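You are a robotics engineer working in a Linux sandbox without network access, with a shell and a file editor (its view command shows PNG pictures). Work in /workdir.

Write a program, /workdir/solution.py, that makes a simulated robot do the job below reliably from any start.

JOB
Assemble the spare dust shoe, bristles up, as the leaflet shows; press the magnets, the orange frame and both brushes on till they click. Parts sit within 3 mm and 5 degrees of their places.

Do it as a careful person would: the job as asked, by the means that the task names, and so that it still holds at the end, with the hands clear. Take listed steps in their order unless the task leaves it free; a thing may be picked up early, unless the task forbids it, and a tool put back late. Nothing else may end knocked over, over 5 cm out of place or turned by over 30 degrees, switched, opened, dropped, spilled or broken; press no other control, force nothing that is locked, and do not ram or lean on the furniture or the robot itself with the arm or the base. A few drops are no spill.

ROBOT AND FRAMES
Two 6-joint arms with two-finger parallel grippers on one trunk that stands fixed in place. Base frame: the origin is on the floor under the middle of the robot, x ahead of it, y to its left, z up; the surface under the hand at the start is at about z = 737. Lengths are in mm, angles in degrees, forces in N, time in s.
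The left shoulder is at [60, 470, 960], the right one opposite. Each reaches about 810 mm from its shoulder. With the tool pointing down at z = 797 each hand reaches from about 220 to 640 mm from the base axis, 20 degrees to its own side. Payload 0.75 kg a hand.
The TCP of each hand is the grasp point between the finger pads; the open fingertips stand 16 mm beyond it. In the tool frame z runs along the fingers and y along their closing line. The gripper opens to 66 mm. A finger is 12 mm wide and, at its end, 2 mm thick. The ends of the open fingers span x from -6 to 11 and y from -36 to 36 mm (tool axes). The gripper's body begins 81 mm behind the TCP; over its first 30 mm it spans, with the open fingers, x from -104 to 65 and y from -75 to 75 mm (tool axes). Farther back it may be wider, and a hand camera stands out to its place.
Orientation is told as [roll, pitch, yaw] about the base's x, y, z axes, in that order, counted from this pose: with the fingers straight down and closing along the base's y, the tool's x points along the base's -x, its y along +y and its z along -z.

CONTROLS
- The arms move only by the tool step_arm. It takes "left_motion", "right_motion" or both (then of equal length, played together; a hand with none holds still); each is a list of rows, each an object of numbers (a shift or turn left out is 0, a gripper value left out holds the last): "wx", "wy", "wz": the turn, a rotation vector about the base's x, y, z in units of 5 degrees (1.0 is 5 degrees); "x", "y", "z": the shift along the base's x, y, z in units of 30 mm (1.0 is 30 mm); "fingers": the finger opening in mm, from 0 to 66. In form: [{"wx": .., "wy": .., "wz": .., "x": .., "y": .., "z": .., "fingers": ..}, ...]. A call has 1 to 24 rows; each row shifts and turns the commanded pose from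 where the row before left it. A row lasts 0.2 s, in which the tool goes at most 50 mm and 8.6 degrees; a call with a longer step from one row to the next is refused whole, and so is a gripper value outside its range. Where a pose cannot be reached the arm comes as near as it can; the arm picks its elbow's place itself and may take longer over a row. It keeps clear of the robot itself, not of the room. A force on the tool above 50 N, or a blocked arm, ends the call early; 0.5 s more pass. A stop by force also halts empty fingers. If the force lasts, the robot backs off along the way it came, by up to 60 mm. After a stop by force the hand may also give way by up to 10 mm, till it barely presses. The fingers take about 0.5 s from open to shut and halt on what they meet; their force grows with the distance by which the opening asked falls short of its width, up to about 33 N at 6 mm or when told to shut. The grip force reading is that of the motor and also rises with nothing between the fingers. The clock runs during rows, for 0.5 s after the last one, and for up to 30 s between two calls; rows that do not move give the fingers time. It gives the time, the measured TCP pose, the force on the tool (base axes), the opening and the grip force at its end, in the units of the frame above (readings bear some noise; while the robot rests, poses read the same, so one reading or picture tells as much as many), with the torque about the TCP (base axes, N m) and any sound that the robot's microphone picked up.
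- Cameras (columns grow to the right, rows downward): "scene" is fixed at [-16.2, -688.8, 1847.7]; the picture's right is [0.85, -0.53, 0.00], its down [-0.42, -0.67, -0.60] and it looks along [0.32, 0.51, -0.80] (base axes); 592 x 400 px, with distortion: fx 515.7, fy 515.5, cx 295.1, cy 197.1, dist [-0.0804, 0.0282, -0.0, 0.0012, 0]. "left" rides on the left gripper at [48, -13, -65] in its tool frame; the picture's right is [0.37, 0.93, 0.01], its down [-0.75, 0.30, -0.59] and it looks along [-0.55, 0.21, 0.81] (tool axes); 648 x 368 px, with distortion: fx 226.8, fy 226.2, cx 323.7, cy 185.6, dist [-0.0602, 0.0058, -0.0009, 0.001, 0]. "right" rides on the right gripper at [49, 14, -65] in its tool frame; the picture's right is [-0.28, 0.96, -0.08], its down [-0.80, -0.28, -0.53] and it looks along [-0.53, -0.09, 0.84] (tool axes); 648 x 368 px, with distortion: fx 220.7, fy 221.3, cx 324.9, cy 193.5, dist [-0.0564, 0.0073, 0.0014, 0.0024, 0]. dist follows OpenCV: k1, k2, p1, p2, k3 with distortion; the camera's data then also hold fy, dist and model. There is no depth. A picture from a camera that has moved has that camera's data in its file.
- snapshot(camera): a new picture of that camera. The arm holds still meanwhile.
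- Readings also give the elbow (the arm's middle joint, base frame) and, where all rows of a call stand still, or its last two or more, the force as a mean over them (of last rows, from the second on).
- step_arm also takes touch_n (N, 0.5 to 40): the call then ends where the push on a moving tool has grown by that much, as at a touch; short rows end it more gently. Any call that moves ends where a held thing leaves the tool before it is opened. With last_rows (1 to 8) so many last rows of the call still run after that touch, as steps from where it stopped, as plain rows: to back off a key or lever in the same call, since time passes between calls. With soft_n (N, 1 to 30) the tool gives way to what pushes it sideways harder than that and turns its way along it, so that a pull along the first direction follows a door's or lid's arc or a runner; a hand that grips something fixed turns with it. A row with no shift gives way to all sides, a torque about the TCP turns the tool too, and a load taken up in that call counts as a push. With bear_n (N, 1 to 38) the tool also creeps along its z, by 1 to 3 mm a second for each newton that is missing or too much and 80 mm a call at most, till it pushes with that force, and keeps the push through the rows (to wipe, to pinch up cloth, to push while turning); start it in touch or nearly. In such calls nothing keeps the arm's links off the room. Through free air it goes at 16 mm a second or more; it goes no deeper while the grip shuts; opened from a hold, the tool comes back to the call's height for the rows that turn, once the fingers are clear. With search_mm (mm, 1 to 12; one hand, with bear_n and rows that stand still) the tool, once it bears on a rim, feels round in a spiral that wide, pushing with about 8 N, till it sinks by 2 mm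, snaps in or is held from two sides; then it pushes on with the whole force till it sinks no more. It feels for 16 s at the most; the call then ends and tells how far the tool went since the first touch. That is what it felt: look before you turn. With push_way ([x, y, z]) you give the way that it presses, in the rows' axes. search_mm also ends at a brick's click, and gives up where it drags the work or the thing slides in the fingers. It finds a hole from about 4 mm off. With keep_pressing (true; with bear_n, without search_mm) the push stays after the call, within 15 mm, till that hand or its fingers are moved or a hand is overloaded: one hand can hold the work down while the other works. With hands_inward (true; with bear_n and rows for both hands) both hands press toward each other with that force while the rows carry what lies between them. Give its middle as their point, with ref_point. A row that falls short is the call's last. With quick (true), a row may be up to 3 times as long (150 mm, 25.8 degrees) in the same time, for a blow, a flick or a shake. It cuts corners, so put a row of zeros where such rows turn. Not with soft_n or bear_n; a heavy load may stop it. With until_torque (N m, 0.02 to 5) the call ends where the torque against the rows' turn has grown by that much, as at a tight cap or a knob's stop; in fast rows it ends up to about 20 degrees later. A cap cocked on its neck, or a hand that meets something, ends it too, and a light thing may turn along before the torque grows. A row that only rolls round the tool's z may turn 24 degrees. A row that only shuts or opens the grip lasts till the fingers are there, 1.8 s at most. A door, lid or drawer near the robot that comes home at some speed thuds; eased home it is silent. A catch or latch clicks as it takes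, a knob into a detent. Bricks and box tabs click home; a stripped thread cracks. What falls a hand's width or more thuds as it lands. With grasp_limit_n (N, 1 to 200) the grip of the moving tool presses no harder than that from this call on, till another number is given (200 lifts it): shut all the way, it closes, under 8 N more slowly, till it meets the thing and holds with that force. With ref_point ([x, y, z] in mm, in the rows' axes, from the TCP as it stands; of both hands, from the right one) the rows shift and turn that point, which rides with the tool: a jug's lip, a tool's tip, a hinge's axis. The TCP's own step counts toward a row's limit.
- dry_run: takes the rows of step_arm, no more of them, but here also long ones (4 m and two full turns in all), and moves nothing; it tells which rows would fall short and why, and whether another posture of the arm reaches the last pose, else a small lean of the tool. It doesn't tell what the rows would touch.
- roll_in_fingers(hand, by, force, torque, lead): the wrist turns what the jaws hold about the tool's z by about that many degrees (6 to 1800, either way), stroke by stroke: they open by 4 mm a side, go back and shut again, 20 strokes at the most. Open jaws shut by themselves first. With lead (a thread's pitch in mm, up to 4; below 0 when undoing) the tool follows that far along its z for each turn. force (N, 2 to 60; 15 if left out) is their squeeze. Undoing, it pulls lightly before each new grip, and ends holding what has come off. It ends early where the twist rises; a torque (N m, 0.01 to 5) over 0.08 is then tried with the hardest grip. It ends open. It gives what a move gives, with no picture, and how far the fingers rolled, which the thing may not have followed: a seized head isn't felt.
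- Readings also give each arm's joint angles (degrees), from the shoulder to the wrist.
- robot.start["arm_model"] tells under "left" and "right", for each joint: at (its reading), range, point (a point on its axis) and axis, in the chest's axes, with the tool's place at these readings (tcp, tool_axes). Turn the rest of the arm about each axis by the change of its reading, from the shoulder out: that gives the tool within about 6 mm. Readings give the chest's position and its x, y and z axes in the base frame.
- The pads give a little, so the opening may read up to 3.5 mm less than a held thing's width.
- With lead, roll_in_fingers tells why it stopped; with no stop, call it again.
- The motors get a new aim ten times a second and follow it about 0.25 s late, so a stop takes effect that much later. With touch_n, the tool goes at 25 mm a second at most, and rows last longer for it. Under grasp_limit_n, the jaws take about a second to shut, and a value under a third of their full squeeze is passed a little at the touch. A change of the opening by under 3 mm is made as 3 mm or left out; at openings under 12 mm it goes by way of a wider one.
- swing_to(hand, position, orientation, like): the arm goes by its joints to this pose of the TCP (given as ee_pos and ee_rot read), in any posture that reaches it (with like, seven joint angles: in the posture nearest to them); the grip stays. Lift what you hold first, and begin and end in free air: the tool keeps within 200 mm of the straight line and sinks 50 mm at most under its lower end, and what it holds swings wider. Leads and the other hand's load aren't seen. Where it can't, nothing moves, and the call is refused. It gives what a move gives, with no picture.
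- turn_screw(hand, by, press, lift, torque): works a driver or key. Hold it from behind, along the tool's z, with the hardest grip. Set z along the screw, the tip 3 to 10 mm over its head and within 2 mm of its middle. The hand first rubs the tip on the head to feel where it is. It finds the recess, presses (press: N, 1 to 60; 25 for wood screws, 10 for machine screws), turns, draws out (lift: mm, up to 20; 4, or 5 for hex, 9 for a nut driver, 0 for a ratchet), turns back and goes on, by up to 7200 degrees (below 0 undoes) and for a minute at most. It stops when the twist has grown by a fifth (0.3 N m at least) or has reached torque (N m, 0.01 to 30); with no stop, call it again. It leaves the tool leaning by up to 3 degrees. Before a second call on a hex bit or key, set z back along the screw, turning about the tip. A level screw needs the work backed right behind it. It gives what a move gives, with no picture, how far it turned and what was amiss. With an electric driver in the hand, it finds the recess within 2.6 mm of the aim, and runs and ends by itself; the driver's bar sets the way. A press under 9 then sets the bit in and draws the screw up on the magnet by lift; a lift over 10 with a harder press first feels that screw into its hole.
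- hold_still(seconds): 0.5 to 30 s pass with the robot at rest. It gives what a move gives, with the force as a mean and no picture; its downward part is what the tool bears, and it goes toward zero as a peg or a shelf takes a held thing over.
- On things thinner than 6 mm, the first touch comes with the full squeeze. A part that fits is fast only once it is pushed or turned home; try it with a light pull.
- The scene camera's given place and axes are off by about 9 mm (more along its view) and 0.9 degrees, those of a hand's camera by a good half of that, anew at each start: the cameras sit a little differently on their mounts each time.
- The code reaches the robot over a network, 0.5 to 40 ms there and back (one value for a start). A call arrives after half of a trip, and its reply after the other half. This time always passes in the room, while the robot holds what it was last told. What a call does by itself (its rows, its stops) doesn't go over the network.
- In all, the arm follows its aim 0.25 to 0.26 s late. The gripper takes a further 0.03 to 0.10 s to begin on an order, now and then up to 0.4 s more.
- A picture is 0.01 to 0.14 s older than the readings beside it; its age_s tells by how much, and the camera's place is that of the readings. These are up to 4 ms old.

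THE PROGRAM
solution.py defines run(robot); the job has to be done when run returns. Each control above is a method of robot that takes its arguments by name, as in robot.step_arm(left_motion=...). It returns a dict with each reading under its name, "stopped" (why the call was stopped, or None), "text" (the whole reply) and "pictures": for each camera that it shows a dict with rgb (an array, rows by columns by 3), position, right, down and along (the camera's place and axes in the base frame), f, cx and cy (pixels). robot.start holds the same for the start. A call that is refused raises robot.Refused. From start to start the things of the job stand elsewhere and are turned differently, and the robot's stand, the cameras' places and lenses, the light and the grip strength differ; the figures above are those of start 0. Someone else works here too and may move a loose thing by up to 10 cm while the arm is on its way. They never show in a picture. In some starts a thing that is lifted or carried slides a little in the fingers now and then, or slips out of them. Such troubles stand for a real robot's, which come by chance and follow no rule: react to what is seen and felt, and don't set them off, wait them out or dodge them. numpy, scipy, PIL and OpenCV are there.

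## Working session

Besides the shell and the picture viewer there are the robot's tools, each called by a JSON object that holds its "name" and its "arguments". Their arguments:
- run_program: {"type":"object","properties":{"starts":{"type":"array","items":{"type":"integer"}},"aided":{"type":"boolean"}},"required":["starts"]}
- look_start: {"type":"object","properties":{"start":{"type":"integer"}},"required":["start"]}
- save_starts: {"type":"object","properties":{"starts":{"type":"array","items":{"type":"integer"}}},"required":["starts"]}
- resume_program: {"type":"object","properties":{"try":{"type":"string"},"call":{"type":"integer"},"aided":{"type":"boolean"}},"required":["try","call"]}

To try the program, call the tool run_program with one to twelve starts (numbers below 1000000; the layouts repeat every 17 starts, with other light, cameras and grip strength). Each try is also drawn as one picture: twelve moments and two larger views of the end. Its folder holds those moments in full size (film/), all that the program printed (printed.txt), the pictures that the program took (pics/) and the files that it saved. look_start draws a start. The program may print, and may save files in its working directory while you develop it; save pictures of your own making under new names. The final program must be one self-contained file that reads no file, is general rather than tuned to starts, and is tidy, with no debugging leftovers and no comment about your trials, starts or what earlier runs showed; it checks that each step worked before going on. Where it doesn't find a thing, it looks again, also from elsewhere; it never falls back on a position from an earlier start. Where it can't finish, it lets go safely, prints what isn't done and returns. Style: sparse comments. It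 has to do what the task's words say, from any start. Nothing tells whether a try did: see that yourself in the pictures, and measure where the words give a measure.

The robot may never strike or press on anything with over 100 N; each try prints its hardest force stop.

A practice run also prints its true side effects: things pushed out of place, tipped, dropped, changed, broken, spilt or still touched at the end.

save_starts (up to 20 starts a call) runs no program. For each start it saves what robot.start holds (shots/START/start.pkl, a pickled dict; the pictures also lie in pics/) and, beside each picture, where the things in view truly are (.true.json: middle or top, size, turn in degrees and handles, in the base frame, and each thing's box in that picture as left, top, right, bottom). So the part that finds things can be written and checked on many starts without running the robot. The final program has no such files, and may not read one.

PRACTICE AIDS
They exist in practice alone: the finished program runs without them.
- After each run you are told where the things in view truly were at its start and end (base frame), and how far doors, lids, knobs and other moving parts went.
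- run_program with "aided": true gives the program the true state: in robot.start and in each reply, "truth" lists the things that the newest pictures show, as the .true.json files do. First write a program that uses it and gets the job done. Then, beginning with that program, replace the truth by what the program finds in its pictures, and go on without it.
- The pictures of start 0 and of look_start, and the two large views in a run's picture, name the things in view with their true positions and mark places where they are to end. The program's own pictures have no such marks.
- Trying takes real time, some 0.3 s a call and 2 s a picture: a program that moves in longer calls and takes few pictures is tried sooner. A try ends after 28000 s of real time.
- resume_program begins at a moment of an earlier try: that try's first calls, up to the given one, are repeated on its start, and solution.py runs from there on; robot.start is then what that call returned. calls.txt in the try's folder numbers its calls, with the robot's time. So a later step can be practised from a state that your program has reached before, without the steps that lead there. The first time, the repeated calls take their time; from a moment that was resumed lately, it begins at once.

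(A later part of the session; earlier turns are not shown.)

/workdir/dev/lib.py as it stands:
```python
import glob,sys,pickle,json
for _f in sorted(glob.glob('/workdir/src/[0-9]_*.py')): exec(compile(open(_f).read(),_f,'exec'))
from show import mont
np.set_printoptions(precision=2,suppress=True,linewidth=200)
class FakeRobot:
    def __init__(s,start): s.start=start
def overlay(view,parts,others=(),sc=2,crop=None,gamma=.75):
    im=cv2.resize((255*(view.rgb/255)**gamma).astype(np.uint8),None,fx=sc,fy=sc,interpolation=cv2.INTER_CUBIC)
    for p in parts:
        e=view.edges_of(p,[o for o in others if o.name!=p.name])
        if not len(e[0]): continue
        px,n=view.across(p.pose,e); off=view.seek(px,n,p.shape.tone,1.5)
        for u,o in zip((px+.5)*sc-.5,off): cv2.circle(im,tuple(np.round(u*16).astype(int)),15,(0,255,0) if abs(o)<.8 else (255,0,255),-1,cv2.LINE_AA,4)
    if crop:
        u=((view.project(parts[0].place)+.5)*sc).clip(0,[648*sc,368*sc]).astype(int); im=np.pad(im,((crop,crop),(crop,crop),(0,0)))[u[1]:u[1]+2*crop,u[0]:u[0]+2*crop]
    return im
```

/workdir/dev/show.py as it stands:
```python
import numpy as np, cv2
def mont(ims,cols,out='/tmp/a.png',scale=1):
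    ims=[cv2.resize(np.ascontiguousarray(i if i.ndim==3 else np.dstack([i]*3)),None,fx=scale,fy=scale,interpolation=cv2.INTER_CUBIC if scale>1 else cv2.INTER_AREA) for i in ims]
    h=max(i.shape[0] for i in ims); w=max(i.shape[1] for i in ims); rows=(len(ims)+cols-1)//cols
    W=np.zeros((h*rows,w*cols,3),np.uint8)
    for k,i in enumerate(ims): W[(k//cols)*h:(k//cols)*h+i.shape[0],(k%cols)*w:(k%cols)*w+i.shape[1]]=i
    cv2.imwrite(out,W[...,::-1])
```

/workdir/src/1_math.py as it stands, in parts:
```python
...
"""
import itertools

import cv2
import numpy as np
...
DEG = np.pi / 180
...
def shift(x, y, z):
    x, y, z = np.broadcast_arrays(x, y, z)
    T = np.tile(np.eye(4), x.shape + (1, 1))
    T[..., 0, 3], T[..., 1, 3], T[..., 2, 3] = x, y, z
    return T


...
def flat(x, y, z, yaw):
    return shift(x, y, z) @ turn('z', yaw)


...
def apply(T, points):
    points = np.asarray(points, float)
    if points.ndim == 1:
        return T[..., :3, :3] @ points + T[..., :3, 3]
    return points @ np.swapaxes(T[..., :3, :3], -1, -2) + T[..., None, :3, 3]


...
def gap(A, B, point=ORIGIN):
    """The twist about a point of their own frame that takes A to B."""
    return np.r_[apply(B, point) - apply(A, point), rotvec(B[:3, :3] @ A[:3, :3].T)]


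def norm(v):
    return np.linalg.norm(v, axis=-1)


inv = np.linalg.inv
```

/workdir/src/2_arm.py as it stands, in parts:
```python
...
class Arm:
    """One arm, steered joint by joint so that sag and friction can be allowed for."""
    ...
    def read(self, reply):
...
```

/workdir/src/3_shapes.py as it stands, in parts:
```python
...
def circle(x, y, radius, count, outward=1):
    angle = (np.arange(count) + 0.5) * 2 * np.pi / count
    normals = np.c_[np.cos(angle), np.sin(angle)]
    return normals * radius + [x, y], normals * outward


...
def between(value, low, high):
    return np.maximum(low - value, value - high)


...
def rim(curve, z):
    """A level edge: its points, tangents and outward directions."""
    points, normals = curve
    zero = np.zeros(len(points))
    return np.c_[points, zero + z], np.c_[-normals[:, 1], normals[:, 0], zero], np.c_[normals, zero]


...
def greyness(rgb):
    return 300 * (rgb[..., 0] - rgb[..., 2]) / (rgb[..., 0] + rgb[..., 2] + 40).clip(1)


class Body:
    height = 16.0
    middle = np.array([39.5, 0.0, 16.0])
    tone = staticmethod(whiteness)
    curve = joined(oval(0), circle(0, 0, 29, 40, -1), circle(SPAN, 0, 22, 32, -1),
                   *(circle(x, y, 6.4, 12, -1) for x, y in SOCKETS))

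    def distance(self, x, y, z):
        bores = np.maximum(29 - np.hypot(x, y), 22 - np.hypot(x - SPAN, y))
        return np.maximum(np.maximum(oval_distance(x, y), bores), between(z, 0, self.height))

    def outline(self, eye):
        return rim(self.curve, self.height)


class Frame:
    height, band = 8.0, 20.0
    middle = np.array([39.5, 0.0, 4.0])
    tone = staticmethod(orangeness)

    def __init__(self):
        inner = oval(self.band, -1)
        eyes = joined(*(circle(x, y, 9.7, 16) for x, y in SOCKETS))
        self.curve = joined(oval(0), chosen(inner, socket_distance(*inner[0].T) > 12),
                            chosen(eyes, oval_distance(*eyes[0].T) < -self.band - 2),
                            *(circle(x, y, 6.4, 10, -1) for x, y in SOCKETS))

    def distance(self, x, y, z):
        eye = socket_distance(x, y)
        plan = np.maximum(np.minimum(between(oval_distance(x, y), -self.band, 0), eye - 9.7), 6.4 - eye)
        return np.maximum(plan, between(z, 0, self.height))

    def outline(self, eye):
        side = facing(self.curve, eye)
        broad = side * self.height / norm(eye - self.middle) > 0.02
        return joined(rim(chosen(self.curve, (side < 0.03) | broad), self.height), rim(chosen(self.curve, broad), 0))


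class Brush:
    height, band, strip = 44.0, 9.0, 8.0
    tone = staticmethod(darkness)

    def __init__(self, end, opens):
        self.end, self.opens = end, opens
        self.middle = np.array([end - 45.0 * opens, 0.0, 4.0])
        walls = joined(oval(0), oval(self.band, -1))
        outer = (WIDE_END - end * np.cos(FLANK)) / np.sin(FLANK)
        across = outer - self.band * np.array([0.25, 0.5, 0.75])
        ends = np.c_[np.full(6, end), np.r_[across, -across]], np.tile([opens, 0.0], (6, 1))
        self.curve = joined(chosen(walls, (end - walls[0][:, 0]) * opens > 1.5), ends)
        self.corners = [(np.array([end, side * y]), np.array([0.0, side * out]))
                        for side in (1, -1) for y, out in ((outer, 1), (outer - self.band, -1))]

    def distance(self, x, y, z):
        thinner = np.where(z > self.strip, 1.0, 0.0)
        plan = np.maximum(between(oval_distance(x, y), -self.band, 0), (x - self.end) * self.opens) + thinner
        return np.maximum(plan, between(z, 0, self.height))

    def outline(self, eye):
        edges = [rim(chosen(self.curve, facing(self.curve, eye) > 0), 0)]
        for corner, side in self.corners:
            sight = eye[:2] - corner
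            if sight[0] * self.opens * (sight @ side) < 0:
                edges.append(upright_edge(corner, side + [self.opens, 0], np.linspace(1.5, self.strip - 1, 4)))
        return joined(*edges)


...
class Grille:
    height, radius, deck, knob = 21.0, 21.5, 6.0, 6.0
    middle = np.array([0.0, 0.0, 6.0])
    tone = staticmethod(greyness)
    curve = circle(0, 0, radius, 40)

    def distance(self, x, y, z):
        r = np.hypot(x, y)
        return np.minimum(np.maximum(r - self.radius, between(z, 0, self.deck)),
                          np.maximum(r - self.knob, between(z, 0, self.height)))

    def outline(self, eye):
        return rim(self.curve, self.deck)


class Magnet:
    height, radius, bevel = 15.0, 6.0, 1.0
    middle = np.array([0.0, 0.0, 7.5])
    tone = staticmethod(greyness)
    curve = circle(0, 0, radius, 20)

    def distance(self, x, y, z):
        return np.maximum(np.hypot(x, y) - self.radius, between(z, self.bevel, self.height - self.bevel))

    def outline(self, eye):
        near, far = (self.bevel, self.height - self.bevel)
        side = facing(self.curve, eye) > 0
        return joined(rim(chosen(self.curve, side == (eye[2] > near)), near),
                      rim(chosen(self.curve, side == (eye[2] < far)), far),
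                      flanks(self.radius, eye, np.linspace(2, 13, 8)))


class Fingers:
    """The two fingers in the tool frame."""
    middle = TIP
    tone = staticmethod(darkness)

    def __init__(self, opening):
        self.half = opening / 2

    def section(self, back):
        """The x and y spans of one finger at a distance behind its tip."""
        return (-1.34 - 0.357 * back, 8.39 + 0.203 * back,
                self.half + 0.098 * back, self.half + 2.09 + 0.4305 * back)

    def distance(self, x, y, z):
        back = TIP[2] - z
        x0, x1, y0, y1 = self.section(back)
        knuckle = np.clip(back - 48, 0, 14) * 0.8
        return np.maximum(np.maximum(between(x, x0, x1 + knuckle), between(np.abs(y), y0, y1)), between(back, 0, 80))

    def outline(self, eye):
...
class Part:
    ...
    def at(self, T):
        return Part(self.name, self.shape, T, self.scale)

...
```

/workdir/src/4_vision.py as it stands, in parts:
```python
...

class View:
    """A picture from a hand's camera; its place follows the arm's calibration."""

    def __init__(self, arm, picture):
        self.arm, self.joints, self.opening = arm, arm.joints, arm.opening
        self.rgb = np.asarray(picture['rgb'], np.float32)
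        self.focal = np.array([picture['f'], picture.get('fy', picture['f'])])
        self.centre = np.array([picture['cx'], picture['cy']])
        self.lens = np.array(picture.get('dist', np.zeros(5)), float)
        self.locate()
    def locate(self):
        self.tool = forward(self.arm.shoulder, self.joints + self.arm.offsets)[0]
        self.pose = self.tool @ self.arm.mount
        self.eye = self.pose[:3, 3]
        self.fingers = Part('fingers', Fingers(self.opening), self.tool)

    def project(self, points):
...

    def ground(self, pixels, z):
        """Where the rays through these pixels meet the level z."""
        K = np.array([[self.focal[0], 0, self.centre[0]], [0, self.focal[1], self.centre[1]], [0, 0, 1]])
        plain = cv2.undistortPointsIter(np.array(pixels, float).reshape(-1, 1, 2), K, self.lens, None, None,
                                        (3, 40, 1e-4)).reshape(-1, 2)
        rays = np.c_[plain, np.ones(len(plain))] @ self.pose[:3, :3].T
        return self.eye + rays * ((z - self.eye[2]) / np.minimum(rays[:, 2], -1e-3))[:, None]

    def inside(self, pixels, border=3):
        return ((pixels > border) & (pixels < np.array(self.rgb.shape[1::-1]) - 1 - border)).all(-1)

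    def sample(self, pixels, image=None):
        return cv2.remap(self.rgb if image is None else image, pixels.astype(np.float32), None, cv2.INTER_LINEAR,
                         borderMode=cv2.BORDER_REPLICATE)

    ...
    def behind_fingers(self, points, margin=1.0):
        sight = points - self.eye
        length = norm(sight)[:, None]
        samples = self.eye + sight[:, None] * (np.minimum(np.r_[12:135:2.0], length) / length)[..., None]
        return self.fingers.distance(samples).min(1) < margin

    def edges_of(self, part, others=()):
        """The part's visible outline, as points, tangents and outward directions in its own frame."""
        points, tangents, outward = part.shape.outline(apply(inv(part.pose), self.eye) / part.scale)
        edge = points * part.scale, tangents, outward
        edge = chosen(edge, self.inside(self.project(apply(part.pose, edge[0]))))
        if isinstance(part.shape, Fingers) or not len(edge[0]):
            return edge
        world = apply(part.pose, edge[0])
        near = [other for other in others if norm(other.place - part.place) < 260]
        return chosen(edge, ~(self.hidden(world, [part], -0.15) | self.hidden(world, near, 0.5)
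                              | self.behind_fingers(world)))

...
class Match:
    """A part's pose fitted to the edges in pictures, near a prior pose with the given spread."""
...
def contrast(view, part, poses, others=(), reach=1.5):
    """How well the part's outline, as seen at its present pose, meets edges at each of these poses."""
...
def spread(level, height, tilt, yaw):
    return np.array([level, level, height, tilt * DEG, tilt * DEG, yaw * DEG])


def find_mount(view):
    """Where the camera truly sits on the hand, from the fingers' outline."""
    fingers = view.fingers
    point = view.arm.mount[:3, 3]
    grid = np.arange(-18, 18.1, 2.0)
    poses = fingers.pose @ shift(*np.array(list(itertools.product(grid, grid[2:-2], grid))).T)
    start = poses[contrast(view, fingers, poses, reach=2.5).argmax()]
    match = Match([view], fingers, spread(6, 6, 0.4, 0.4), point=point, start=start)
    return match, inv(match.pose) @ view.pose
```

View /tmp/a.png

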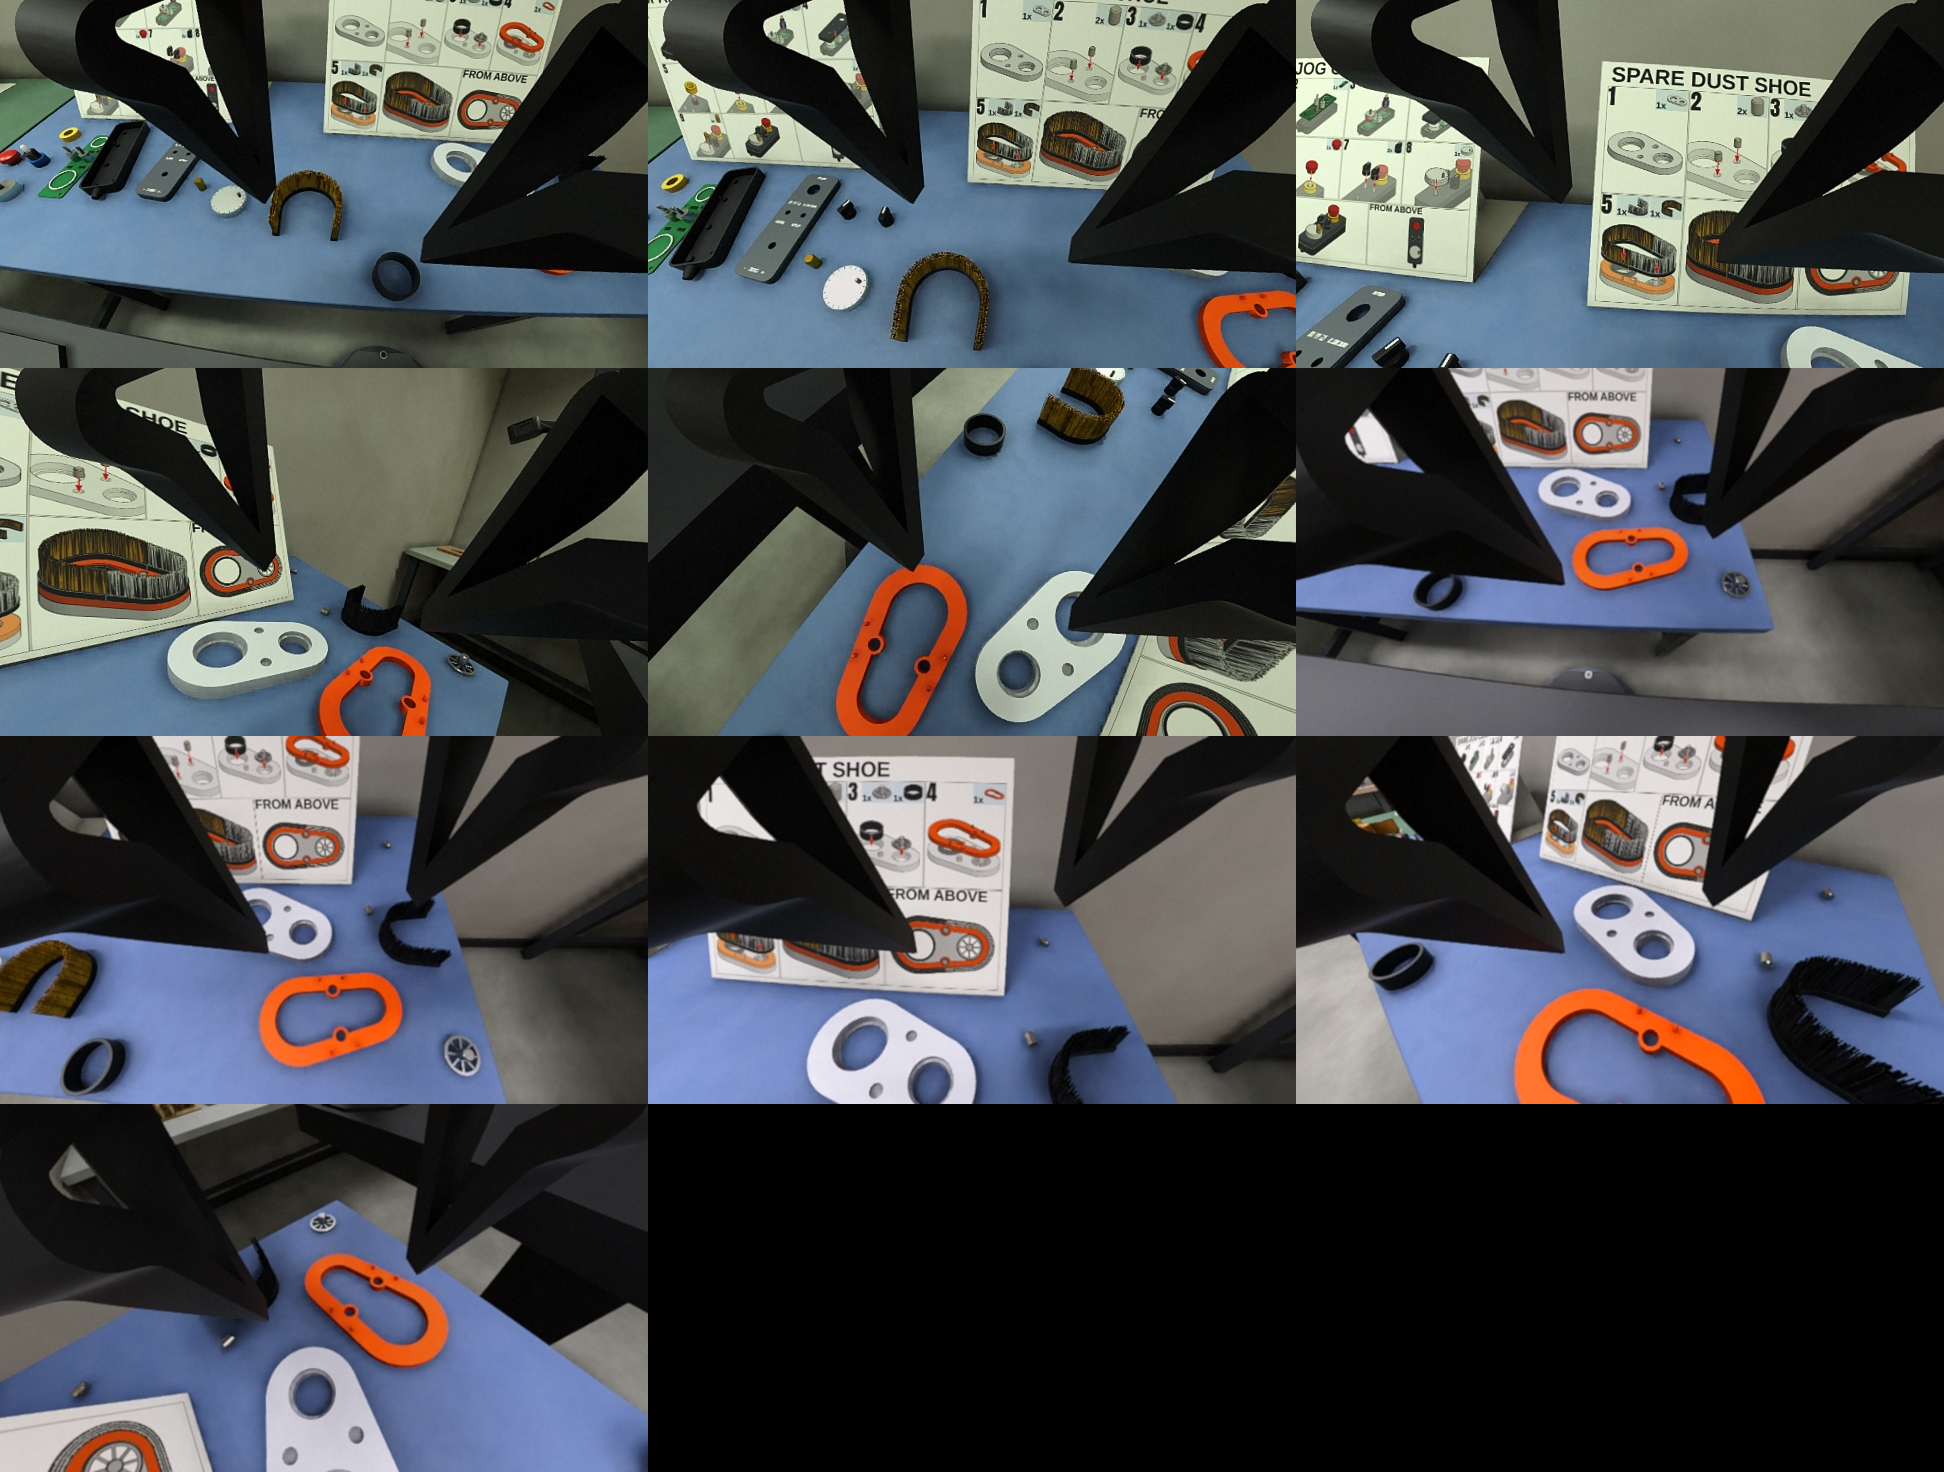

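```bash
cd /workdir && cat > /tmp/v.py <<'E'
import sys; sys.path.insert(0,'/workdir/dev')
from lib import *
import os
ALL={}
for k in range(17):
    s=pickle.load(open(f'/workdir/shots/{k}/start.pkl','rb'))
    tr=[]
    for f in glob.glob(f'/workdir/shots/{k}/pics/*.true.json'):
        j=json.load(open(f)); tr+= j if isinstance(j,list) else j.get('things',j.get('truth'))
    p=f'/workdir/runs/006_start{k}/log.pkl'
    if os.path.exists(p):
        for l in pickle.load(open(p,'rb'))[1]: tr+=l['truth']
    u={}
    for t in tr: u[(t['name'],tuple(t.get('centre',t.get('top',[0]))))]=t
    ALL[k]=list(u.values())
    sh={'dust shoe body':'B','spindle collar':'C','hose grille':'G','magnet plug':'m','brush frame':'F','wide brush':'W','narrow brush':'N','leaflet':'L'}
    print(k,' '.join('%s(%d,%d%s)'%(sh[t['name']],*t['centre'][:2],',%d°'%t['yaw'] if sh[t['name']] in 'BFWNL' else '') for t in sorted(ALL[k],key=lambda t:t['name']) if t['name'] in sh))
pickle.dump(ALL,open('/workdir/dev/all_truth.pkl','wb'))
E
python3 /tmp/v.py
```

```text
0 F(360,-128,-77°) B(484,-35,-109°) G(321,-286) L(662,60,-88°) L(658,635,-88°) m(519,-182) m(684,-227) N(474,-237,93°) C(277,144) W(369,269,-179°)
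1 F(324,57,-100°) B(450,79,-91°) G(422,-123) L(656,-1,-101°) m(394,-57) m(442,-77) N(495,342,9°) C(362,233) W(328,-127,-169°)
2 F(424,-8,-103°) B(573,-4,-82°) G(399,-274) L(770,-25,-89°) m(346,15) m(424,-208) N(551,-201,20°) C(469,125) W(595,208,98°)
3 F(405,101,-86°) B(556,84,-80°) G(446,-109) L(760,161,-91°) m(622,-97) m(352,-5) N(537,-84,-84°) C(479,392) W(540,260,-110°)
4 F(317,127,-94°) B(461,158,-78°) G(321,-35) L(658,130,-83°) L(583,767,-83°) m(377,-17) m(377,-80) N(458,-68,162°) C(274,334) W(421,383,88°)
5 F(426,120,100°) B(576,57,-88°) G(434,-20) L(753,56,-93°) m(354,-135) m(491,-193) N(416,319,113°) C(570,340) W(541,-93,135°)
6 F(423,138,-89°) B(545,104,-92°) G(484,333) L(773,47,-97°) m(467,-34) m(350,-36) N(449,-115,157°) C(573,-66) W(589,299,-82°)
7 F(347,28,96°) B(496,67,-124°) G(334,257) L(699,63,-93°) m(291,-102) m(264,-7) N(456,268,44°) C(351,-149) W(489,-164,34°)
8 F(357,78,90°) B(479,-9,-87°) G(363,-242) L(687,-30,-83°) m(389,-189) m(447,-139) N(462,-226,118°) C(316,250) W(394,307,89°)
9 F(341,132,76°) B(475,80,74°) G(340,-166) L(710,29,-91°) m(440,-190) m(391,-172) N(399,-105,-88°) C(322,297) W(459,297,-73°)
10 F(241,-8,106°) B(359,104,-107°) G(259,-147) L(584,57,-84°) L(507,695,-83°) m(390,-95) m(341,-227) N(351,263,103°) C(236,240) W(422,-155,-81°)
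11 F(398,71,-101°) B(551,54,-96°) G(377,-188) L(762,158,-90°) m(423,-51) m(442,-115) N(568,-120,85°) C(373,322) W(529,317,59°)
12 F(300,94,-90°) B(425,59,-85°) G(290,-46) L(644,98,-94°) m(331,-162) m(473,202) N(396,-121,-60°) C(433,383) W(362,289,40°)
13 F(362,73,-3°) B(539,24,-94°) G(522,-249) L(724,-25,-91°) m(584,-116) m(441,-88) N(471,-168,7°) C(364,215) W(507,206,-90°)
14 F(330,100,-88°) B(464,112,-116°) G(388,-52) L(669,128,-88°) m(533,-12) m(272,-72) N(493,-157,-142°) C(291,287) W(404,401,69°)
15 F(354,101,-107°) B(486,78,-92°) G(359,-185) L(703,54,-91°) m(277,92) m(577,70) N(493,-161,-16°) C(516,234) W(512,362,-88°)
16 F(364,-77,-107°) B(513,18,-100°) G(400,-208) L(681,99,-88°) m(460,-216) m(600,-150) N(441,180,57°) C(391,303) W(498,-143,-114°)
```

```bash
cd /workdir && cat >> dev/lib.py <<'E'
def load(path):
    start,log=pickle.load(open(path,'rb')); arms={h:Arm(FakeRobot(start),h) for h in('left','right')}; views=[]
    for l in log:
        a=arms[l['side']]; a.joints,a.opening=l['joints'],l['opening']; v=View(a,l['pic']); v.tag=l['tag']; views.append(v)
    return start,arms,views
S12=[0,2,3,5,6,7,10,12,13,14,15,16]
TRUTH=pickle.load(open('/workdir/dev/all_truth.pkl','rb'))
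E
cat > /tmp/v.py <<'E'
import sys; sys.path.insert(0,'/workdir/dev')
from lib import *
ims=[]
for k in S12:
    st,arms,vs=load(f'/workdir/runs/006_start{k}/log.pkl')
    for h in arms:
        o=[]
        for v in [v for v in vs if v.arm.side==h][:3]:
            r,g,b=v.rgb.transpose(2,0,1); bl=(b-r)/(b+r+20); m=(bl>.12)&(b>50)
            o.append('%s %.2f'%(np.median(v.rgb[m],0).astype(int),np.median(bl[m])))
        w=v.rgb[v.rgb.min(-1)>np.percentile(v.rgb.min(-1),95)]
        print(k,h[0],*o,'white',np.median(w,0).astype(int),'f',int(v.focal[0]))
        ims.append([v for v in vs if v.arm.side==h][1].rgb.astype(np.uint8)[::-1,::-1])
mont(ims,4,scale=.75)
E
python3 /tmp/v.py
```

```text
0 l [ 97 128 157] 0.21 [ 85 114 137] 0.21 [ 87 117 144] 0.23 white [235 248 218] f 226
0 r [ 93 112 161] 0.24 [103 121 171] 0.23 [ 94 114 165] 0.25 white [227 224 235] f 220
2 l [153 177 209] 0.15 [122 140 166] 0.15 [112 131 155] 0.15 white [244 236 218] f 208
2 r [117 141 159] 0.14 [116 138 156] 0.14 [117 139 156] 0.14 white [228 227 204] f 193
3 l [111 141 154] 0.15 [116 148 161] 0.15 [ 94 123 133] 0.16 white [216 211 203] f 176
3 r [130 157 176] 0.14 [140 166 186] 0.13 [131 157 176] 0.13 white [255 255 255] f 198
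5 l [125 150 171] 0.15 [122 148 168] 0.15 [129 156 179] 0.15 white [255 255 247] f 241
5 r [103 125 136] 0.13 [107 131 141] 0.13 [101 123 134] 0.13 white [231 227 208] f 234
6 l [118 130 166] 0.16 [105 116 148] 0.16 [ 99 110 142] 0.16 white [247 236 242] f 193
6 r [103 121 146] 0.16 [ 97 112 135] 0.15 [ 95 111 134] 0.16 white [239 235 226] f 204
7 l [148 184 200] 0.14 [129 160 175] 0.14 [140 174 190] 0.14 white [255 255 255] f 202
7 r [73 88 96] 0.12 [72 89 95] 0.12 [63 78 84] 0.12 white [237 231 218] f 169
10 l [ 85 104 148] 0.24 [ 91 110 155] 0.24 [ 77  96 137] 0.25 white [208 195 188] f 199
10 r [ 99 112 153] 0.20 [108 122 164] 0.19 [ 85 100 139] 0.22 white [246 219 208] f 194
12 l [101 136 133] 0.13 [ 84 114 112] 0.13 [ 93 125 123] 0.13 white [245 245 213] f 215
12 r [109 141 143] 0.13 [ 89 117 118] 0.13 [102 134 135] 0.13 white [237 235 214] f 199
13 l [48 83 73] 0.14 [44 93 68] 0.15 [44 56 59] 0.12 white [245 226 200] f 188
13 r [40 51 54] 0.13 [67 79 90] 0.13 [39 48 53] 0.13 white [242 211 193] f 186
14 l [100 129 133] 0.13 [ 90 117 120] 0.13 [ 85 112 115] 0.14 white [231 217 195] f 214
14 r [136 185 205] 0.19 [130 175 193] 0.18 [117 162 178] 0.20 white [254 255 253] f 202
15 l [ 99 131 153] 0.19 [ 89 117 137] 0.19 [ 70  95 113] 0.21 white [219 216 199] f 191
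15 r [104 140 176] 0.24 [113 148 186] 0.23 [ 95 129 163] 0.25 white [255 255 255] f 228
16 l [133 156 181] 0.15 [127 148 173] 0.14 [112 132 155] 0.15 white [255 254 235] f 201
16 r [109 152 179] 0.22 [108 146 172] 0.22 [103 144 171] 0.23 white [254 255 253] f 199
```

View /tmp/a.png

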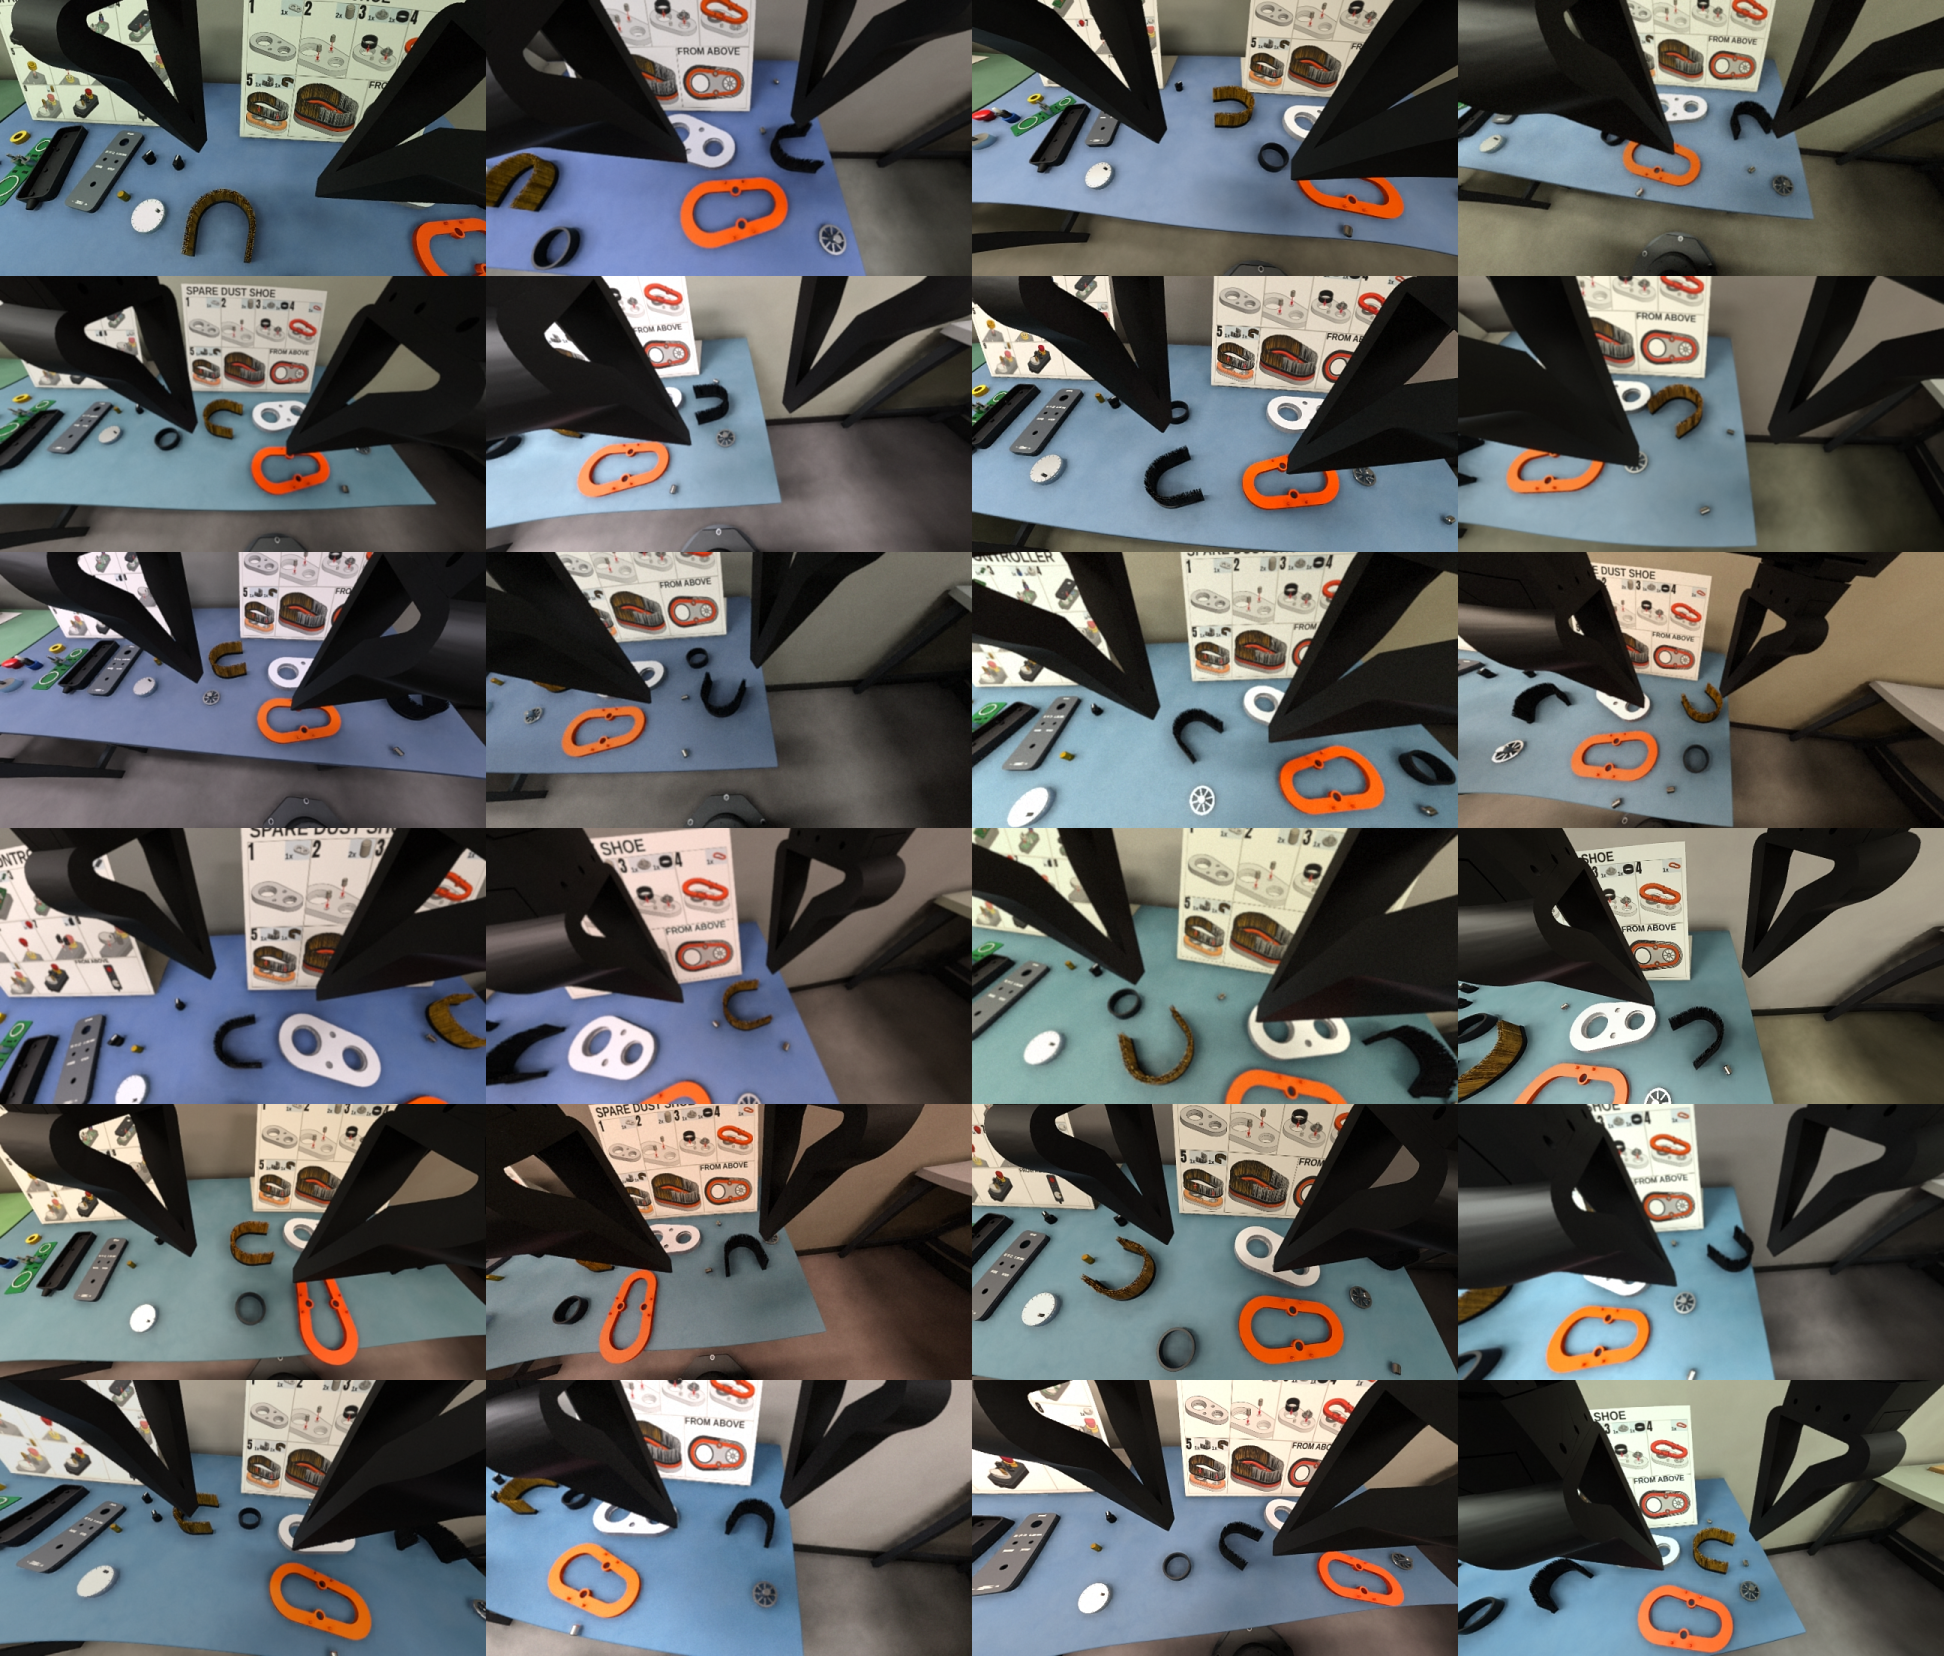

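```bash
cd /workdir && python3 - <<'E'
import re
p='src/1_math.py'; s=open(p).read()
s=s.replace("import itertools\n","import itertools\nfrom functools import cached_property\n")
open(p,'w').write(s)

p='src/3_shapes.py'; s=open(p).read()
s=s.replace("    tone = staticmethod(whiteness)\n","    tone, colour, symmetry = staticmethod(whiteness), 'white', 1\n")
s=s.replace("    tone = staticmethod(orangeness)\n","    tone, colour, symmetry = staticmethod(orangeness), 'orange', 1\n")
s=s.replace("""44.0, 9.0, 8.0
    tone = staticmethod(darkness)""","""44.0, 9.0, 8.0
    tone, colour, symmetry = staticmethod(darkness), 'dark', 1""")
s=s.replace("""11.0])
    tone = staticmethod(darkness)""","""11.0])
    tone, colour, symmetry = staticmethod(darkness), 'dark', np.inf""")
s=s.replace("""6.0])
    tone = staticmethod(greyness)""","""6.0])
    tone, colour, symmetry = staticmethod(greyness), 'metal', np.inf""")
a=s.index("class Magnet:"); b=s.index("class Fingers:")
s=s[:a]+'''class Magnet:
    """Upright. Its side mirrors the table, so only the top shows."""
    height, radius, bevel = 15.0, 6.0, 1.0
    middle = np.array([0.0, 0.0, 15.0])
    tone, colour, symmetry = staticmethod(greyness), 'metal', np.inf
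    curve = circle(0, 0, radius - bevel / 2, 24)

    def distance(self, x, y, z):
        return np.maximum(np.hypot(x, y) - self.radius, between(z, 0, self.height))

    def outline(self, eye):
        return rim(self.curve, self.height)


class LyingMagnet:
    """Along x. Only the band that mirrors the room above shows against the table."""
    height, radius, half = 12.0, 6.0, 7.5
    middle = np.array([0.0, 0.0, 6.0])
    tone, colour, symmetry = staticmethod(greyness), 'metal', 2

    def distance(self, x, y, z):
        return np.maximum(np.hypot(y, z - self.radius) - self.radius, np.abs(x) - self.half)

    def outline(self, eye):
        middle, end = np.arctan2(eye[1], eye[2] - self.radius) / 2, self.half - 0.5
        run = np.linspace(-0.8, 0.8, 7)
        x = np.r_[run, run, np.ones(5), -np.ones(5)] * end
        angle = middle + np.r_[np.ones(7), -np.ones(7), run[1:-1], run[1:-1]] * np.pi / 4
        around = np.c_[0 * x, np.cos(angle), -np.sin(angle)]
        along, sides = np.tile([1.0, 0, 0], (24, 1)), (np.arange(24) < 14)[:, None]
        return (np.c_[x, self.radius * np.sin(angle), self.radius * (1 + np.cos(angle))],
                np.where(sides, along, around),
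                np.where(sides, around * np.sign(angle - middle)[:, None], along * np.sign(x)[:, None]))


'''+s[b:]
open(p,'w').write(s)

p='src/4_vision.py'; s=open(p).read()
a=s.index("    def ground(self"); b=s.index("    def inside(self")
s=s[:a]+s[b:]
s=s.replace('''    def edges_of(self''','''    @cached_property
    def open_pixels(self):
        """1 where the fingers leave the view free."""
        rows, columns = self.rgb.shape[:2]
        pixels = np.stack(np.meshgrid(np.arange(1.5, columns, 4), np.arange(1.5, rows, 4)), -1)
        K = np.array([[self.focal[0], 0, self.centre[0]], [0, self.focal[1], self.centre[1]], [0, 0, 1]])
        plain = cv2.undistortPoints(pixels.reshape(-1, 1, 2), K, self.lens).reshape(-1, 2)
        free = ~self.behind_fingers(apply(self.pose, np.c_[plain, np.ones(len(plain))] * 200), 1.5)
        return cv2.resize(free.reshape(pixels.shape[:2]).astype(np.float32), (columns, rows))

    @cached_property
    def colours(self):
        """For each kind of surface, how much each pixel looks like it, judged against the table."""
        rgb = cv2.GaussianBlur(self.rgb, (0, 0), 0.7)
        warm = greyness(rgb) - self.arm.table_tone
        bare = (np.abs(warm) < 12) & (rgb[..., 2] > 45) & (self.open_pixels > 0.9)
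        red, green, blue = np.moveaxis(rgb / (np.median(rgb[bare], 0) if bare.sum() > 500 else 110), -1, 0)
        other, dim = ramp(warm, 14, 28), ramp(blue, 0.62, 0.42)
        orange = ramp(red / (green + 0.1), 1.7, 2.1) * ramp(red, 0.9, 1.3)
        return {'table': (1 - other) * (1 - dim), 'orange': orange, 'dark': dim * (1 - orange),
                'white': other * ramp(np.minimum(green, blue + 0.2), 1.0, 1.25),
                'metal': other * ramp(warm, 130, 100) * ramp(green, 0.25, 0.4),
                'brown': ramp(warm, 80, 110) * (1 - orange)}

    def plan(self, image, z):
        """An image laid on the map's grid at the level z, and how much each cell of it counts."""
        points = np.dstack([GRID, np.full(GRID.shape[:2], z)])
        pixels = self.project(points)
        sharp = (self.eye[2] - z) / norm(points - self.eye) ** 3 * 1e5
        return self.sample(pixels, image.astype(np.float32)), self.sample(pixels, self.open_pixels) * self.inside(pixels) * sharp

    def edges_of(self''')
s=s.replace('''class View:
''','''CELL = 3.0
GRID = np.stack(np.meshgrid(np.arange(120, 840, CELL), np.arange(-450, 630, CELL), indexing='ij'), -1)


def ramp(value, low, high):
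    return np.clip((value - low) / (high - low), 0, 1)


def disc(radius):
    size = 2 * int(round(radius / CELL)) + 1
    return cv2.getStructuringElement(cv2.MORPH_ELLIPSE, (size, size))


class View:
''')
a=s.index("def find_mount(view)")
s=s[:a]+'''def find_mount(views):
    """Moves the camera to where the fingers' outline shows it to sit; returns how sure that is."""
    view = copy(views[0])
    view.rgb = np.sqrt(np.mean([other.rgb ** 2 for other in views], 0))
    view.pose, view.eye = view.arm.mount, view.arm.mount[:3, 3]
    fingers = view.fingers.at(np.eye(4))
    steps = np.arange(-18, 18.1, 2.0)
    poses = shift(*np.array(list(itertools.product(steps, steps[1:-1], steps))).T)
    best = np.argsort(-contrast(view, fingers, poses, reach=2.5))[:6]
    match = max((Match([view], fingers, spread(6, 6, 0.4, 0.4), point=view.eye, start=poses[i]) for i in best),
                key=lambda match: match.count - 20 * match.error)
    view.arm.mount = inv(match.pose) @ view.pose
    return match


def candidates(views, part, level, count=3, allowed=1.0):
    """The likeliest poses of a part on the table, by its colour inside and the table's around it."""
    shape = part.shape

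    def merged(colour, heights, unseen):
        plans = [view.plan(view.colours[colour], level + z * part.scale) for view in views for z in heights]
        return ((sum(a * w for a, w in plans) + 0.02 * unseen) / (sum(w for _, w in plans) + 0.02)).astype(np.float32)

    inside = merged(shape.colour, [3, 0.75 * shape.height] if shape.colour == 'dark' else [shape.middle[2] + 1], 0.4)
    around = merged('table', [0], 0.4)
    half = 33 if shape.symmetry == 1 else 14
    x, y = np.mgrid[-half:half + 1, -half:half + 1] * CELL / part.scale
    yaws = np.arange(0, max(2 * np.pi / shape.symmetry, 0.01), (10 if shape.symmetry == 1 else 45) * DEG)
    scores = []
    for yaw in yaws:
        distance = shape.distance(x * np.cos(yaw) + y * np.sin(yaw) + shape.middle[0],
                                  y * np.cos(yaw) - x * np.sin(yaw), np.full(x.shape, 4.0))
        core, halo = ramp(distance, 1.5, -1.5), ramp(np.abs(distance - 8), 5, 3)
        scores.append(cv2.filter2D(inside, -1, core / core.sum()) * cv2.filter2D(around, -1, halo / halo.sum()))
    best, which = np.max(scores, 0) * allowed, np.argmax(scores, 0)
    for _ in range(count):
        cell = np.unravel_index(best.argmax(), best.shape)
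        if best[cell] > 0.12:
            yield best[cell], flat(*GRID[cell], level, yaws[which[cell]]) @ shift(-part.middle[0], 0, 0)
        best[norm(GRID - GRID[cell]) < 20] = 0


'''
open(p,'w').write(s)
p='src/1_math.py'; s=open(p).read()
s=s.replace("import itertools\n","import itertools\nfrom copy import copy\n")
open(p,'w').write(s)
E
cat > dev/t2.py <<'E'
from lib import *
import time
def prep(k,path=None):
    st,arms,vs=load(path or f'/workdir/runs/006_start{k}/log.pkl')
    for h,a in arms.items():
        mine=[v for v in vs if v.arm is a][:3]; M0=a.mount; m=find_mount(mine); a.fit=m; a.M0=M0
        for v in vs: v.locate()
        reg=(np.abs(GRID-[420,110])<[110,270]).all(-1); vals=[]
        for v in mine:
            t,w=v.plan(greyness(cv2.blur(v.rgb,(3,3))),740); vals.append(t[reg&(w>.1)])
        a.table_tone=np.median(np.concatenate(vals))
    return st,arms,vs
if __name__=='__main__':
  ims=[]
  for k in S12:
    t=time.time(); st,arms,vs=prep(k)
    for h,a in arms.items():
        print(k,h,'%.2f %d %.2f'%(a.fit.share,a.fit.count,a.fit.error),gap(a.M0,a.mount)/[1,1,1,DEG,DEG,DEG],np.sqrt(np.diag(inv(a.fit.information)))/[1,1,1,DEG,DEG,DEG],a.table_tone)
        v=[v for v in vs if v.arm is a][1]; c=v.colours
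        im=sum(c[n][...,None]*np.array(col) for n,col in dict(table=(0,0,120),orange=(255,120,0),dark=(160,0,160),white=(255,100,255),metal=(0,155,0)).items())*(.2+.8*v.open_pixels[...,None])
        ims.append(im.clip(0,255).astype(np.uint8)[::-1,::-1])
  mont(ims,4,scale=.75)
E
cd dev && python3 t2.py
```

```text
0 left 1.00 72 0.08 [-3.21  4.34 -3.37 -0.14 -0.05 -0.3 ] [0.13 0.22 0.3  0.11 0.12 0.08] -60.29606
0 right 1.00 71 0.10 [ 0.73  2.53 -0.09  0.38 -0.37  0.24] [0.16 0.25 0.33 0.13 0.14 0.1 ] -63.686493
2 left 1.00 71 0.05 [-8.92  7.95 13.4  -0.3   0.01 -0.06] [0.12 0.2  0.23 0.1  0.11 0.07] -40.137207
2 right 1.00 72 0.07 [-0.5   3.83  2.64  0.05 -0.03  0.08] [0.17 0.27 0.37 0.14 0.14 0.12] -35.171795
3 left 1.00 72 0.13 [-4.14 -0.31 -2.21  0.03  0.15  0.01] [0.17 0.28 0.4  0.15 0.16 0.11] -41.93959
3 right 1.00 72 0.07 [ 1.83  1.81  0.36 -0.34  0.    0.2 ] [0.17 0.27 0.39 0.14 0.14 0.12] -35.917156
5 left 1.00 72 0.07 [-1.09  0.93  2.75 -0.1  -0.31 -0.07] [0.15 0.26 0.29 0.12 0.12 0.1 ] -40.4806
5 right 1.00 72 0.08 [-6.21 -0.39  6.02  0.01 -0.26  0.07] [0.12 0.18 0.27 0.1  0.11 0.07] -31.83902
6 left 1.00 72 0.07 [-3.98 -0.17 -2.15 -0.21 -0.03  0.61] [0.19 0.3  0.41 0.14 0.16 0.12] -42.963676
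6 right 1.00 70 0.11 [ 7.05 -3.14  8.81  0.01  0.36  0.42] [0.2  0.45 0.32 0.16 0.16 0.2 ] -40.57408
7 left 1.00 72 0.09 [-3.66 -3.62  3.28  0.    0.18 -0.25] [0.13 0.23 0.31 0.12 0.12 0.09] -38.7563
7 right 1.00 72 0.10 [ 7.2   3.54 -4.52  0.02 -0.04  0.27] [0.27 0.46 0.55 0.18 0.21 0.2 ] -21.456783
10 left 1.00 72 0.10 [-1.03  3.25 -0.86  0.1   0.29 -0.42] [0.16 0.28 0.37 0.14 0.14 0.11] -63.166527
10 right 1.00 72 0.09 [ 5.2   6.91 -5.59 -0.01  0.35 -0.55] [0.22 0.34 0.51 0.16 0.17 0.15] -52.15719
12 left 1.00 72 0.11 [-2.97 -3.9   4.26  0.51 -0.17 -0.4 ] [0.12 0.18 0.29 0.11 0.12 0.08] -30.096756
12 right 1.00 72 0.09 [ 4.61 -1.27 -2.29 -0.32 -0.05  0.41] [0.21 0.34 0.41 0.15 0.16 0.15] -30.393023
13 left 1.00 72 0.10 [-3.72  3.04  1.06 -0.48 -0.48 -0.1 ] [0.16 0.29 0.34 0.14 0.15 0.11] -21.969162
13 right 1.00 72 0.08 [ 1.21 -0.02  2.32 -0.63  0.04  0.3 ] [0.19 0.36 0.38 0.16 0.16 0.15] -15.916852
14 left 1.00 72 0.10 [ 0.5   3.97 -3.66  0.37  0.26  0.19] [0.17 0.28 0.36 0.13 0.14 0.12] -32.199387
14 right 1.00 72 0.09 [-2.09  5.38 -5.14 -0.02 -0.25 -0.19] [0.18 0.26 0.46 0.14 0.15 0.11] -52.264683
15 left 1.00 72 0.08 [-2.8  -2.49  8.08 -0.33 -0.08 -0.09] [0.18 0.3  0.33 0.14 0.14 0.13] -53.43479
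15 right 1.00 72 0.08 [ 8.56  0.64  2.83 -0.12  0.66 -0.2 ] [0.21 0.39 0.4  0.15 0.16 0.18] -64.34833
16 left 1.00 72 0.06 [-2.37  3.11 -4.77  0.07 -0.23 -0.32] [0.15 0.25 0.35 0.13 0.14 0.1 ] -38.83392
16 right 1.00 72 0.07 [ 2.99  7.77 -5.5   0.38 -0.11  0.14] [0.19 0.28 0.43 0.14 0.15 0.11] -57.24922
```

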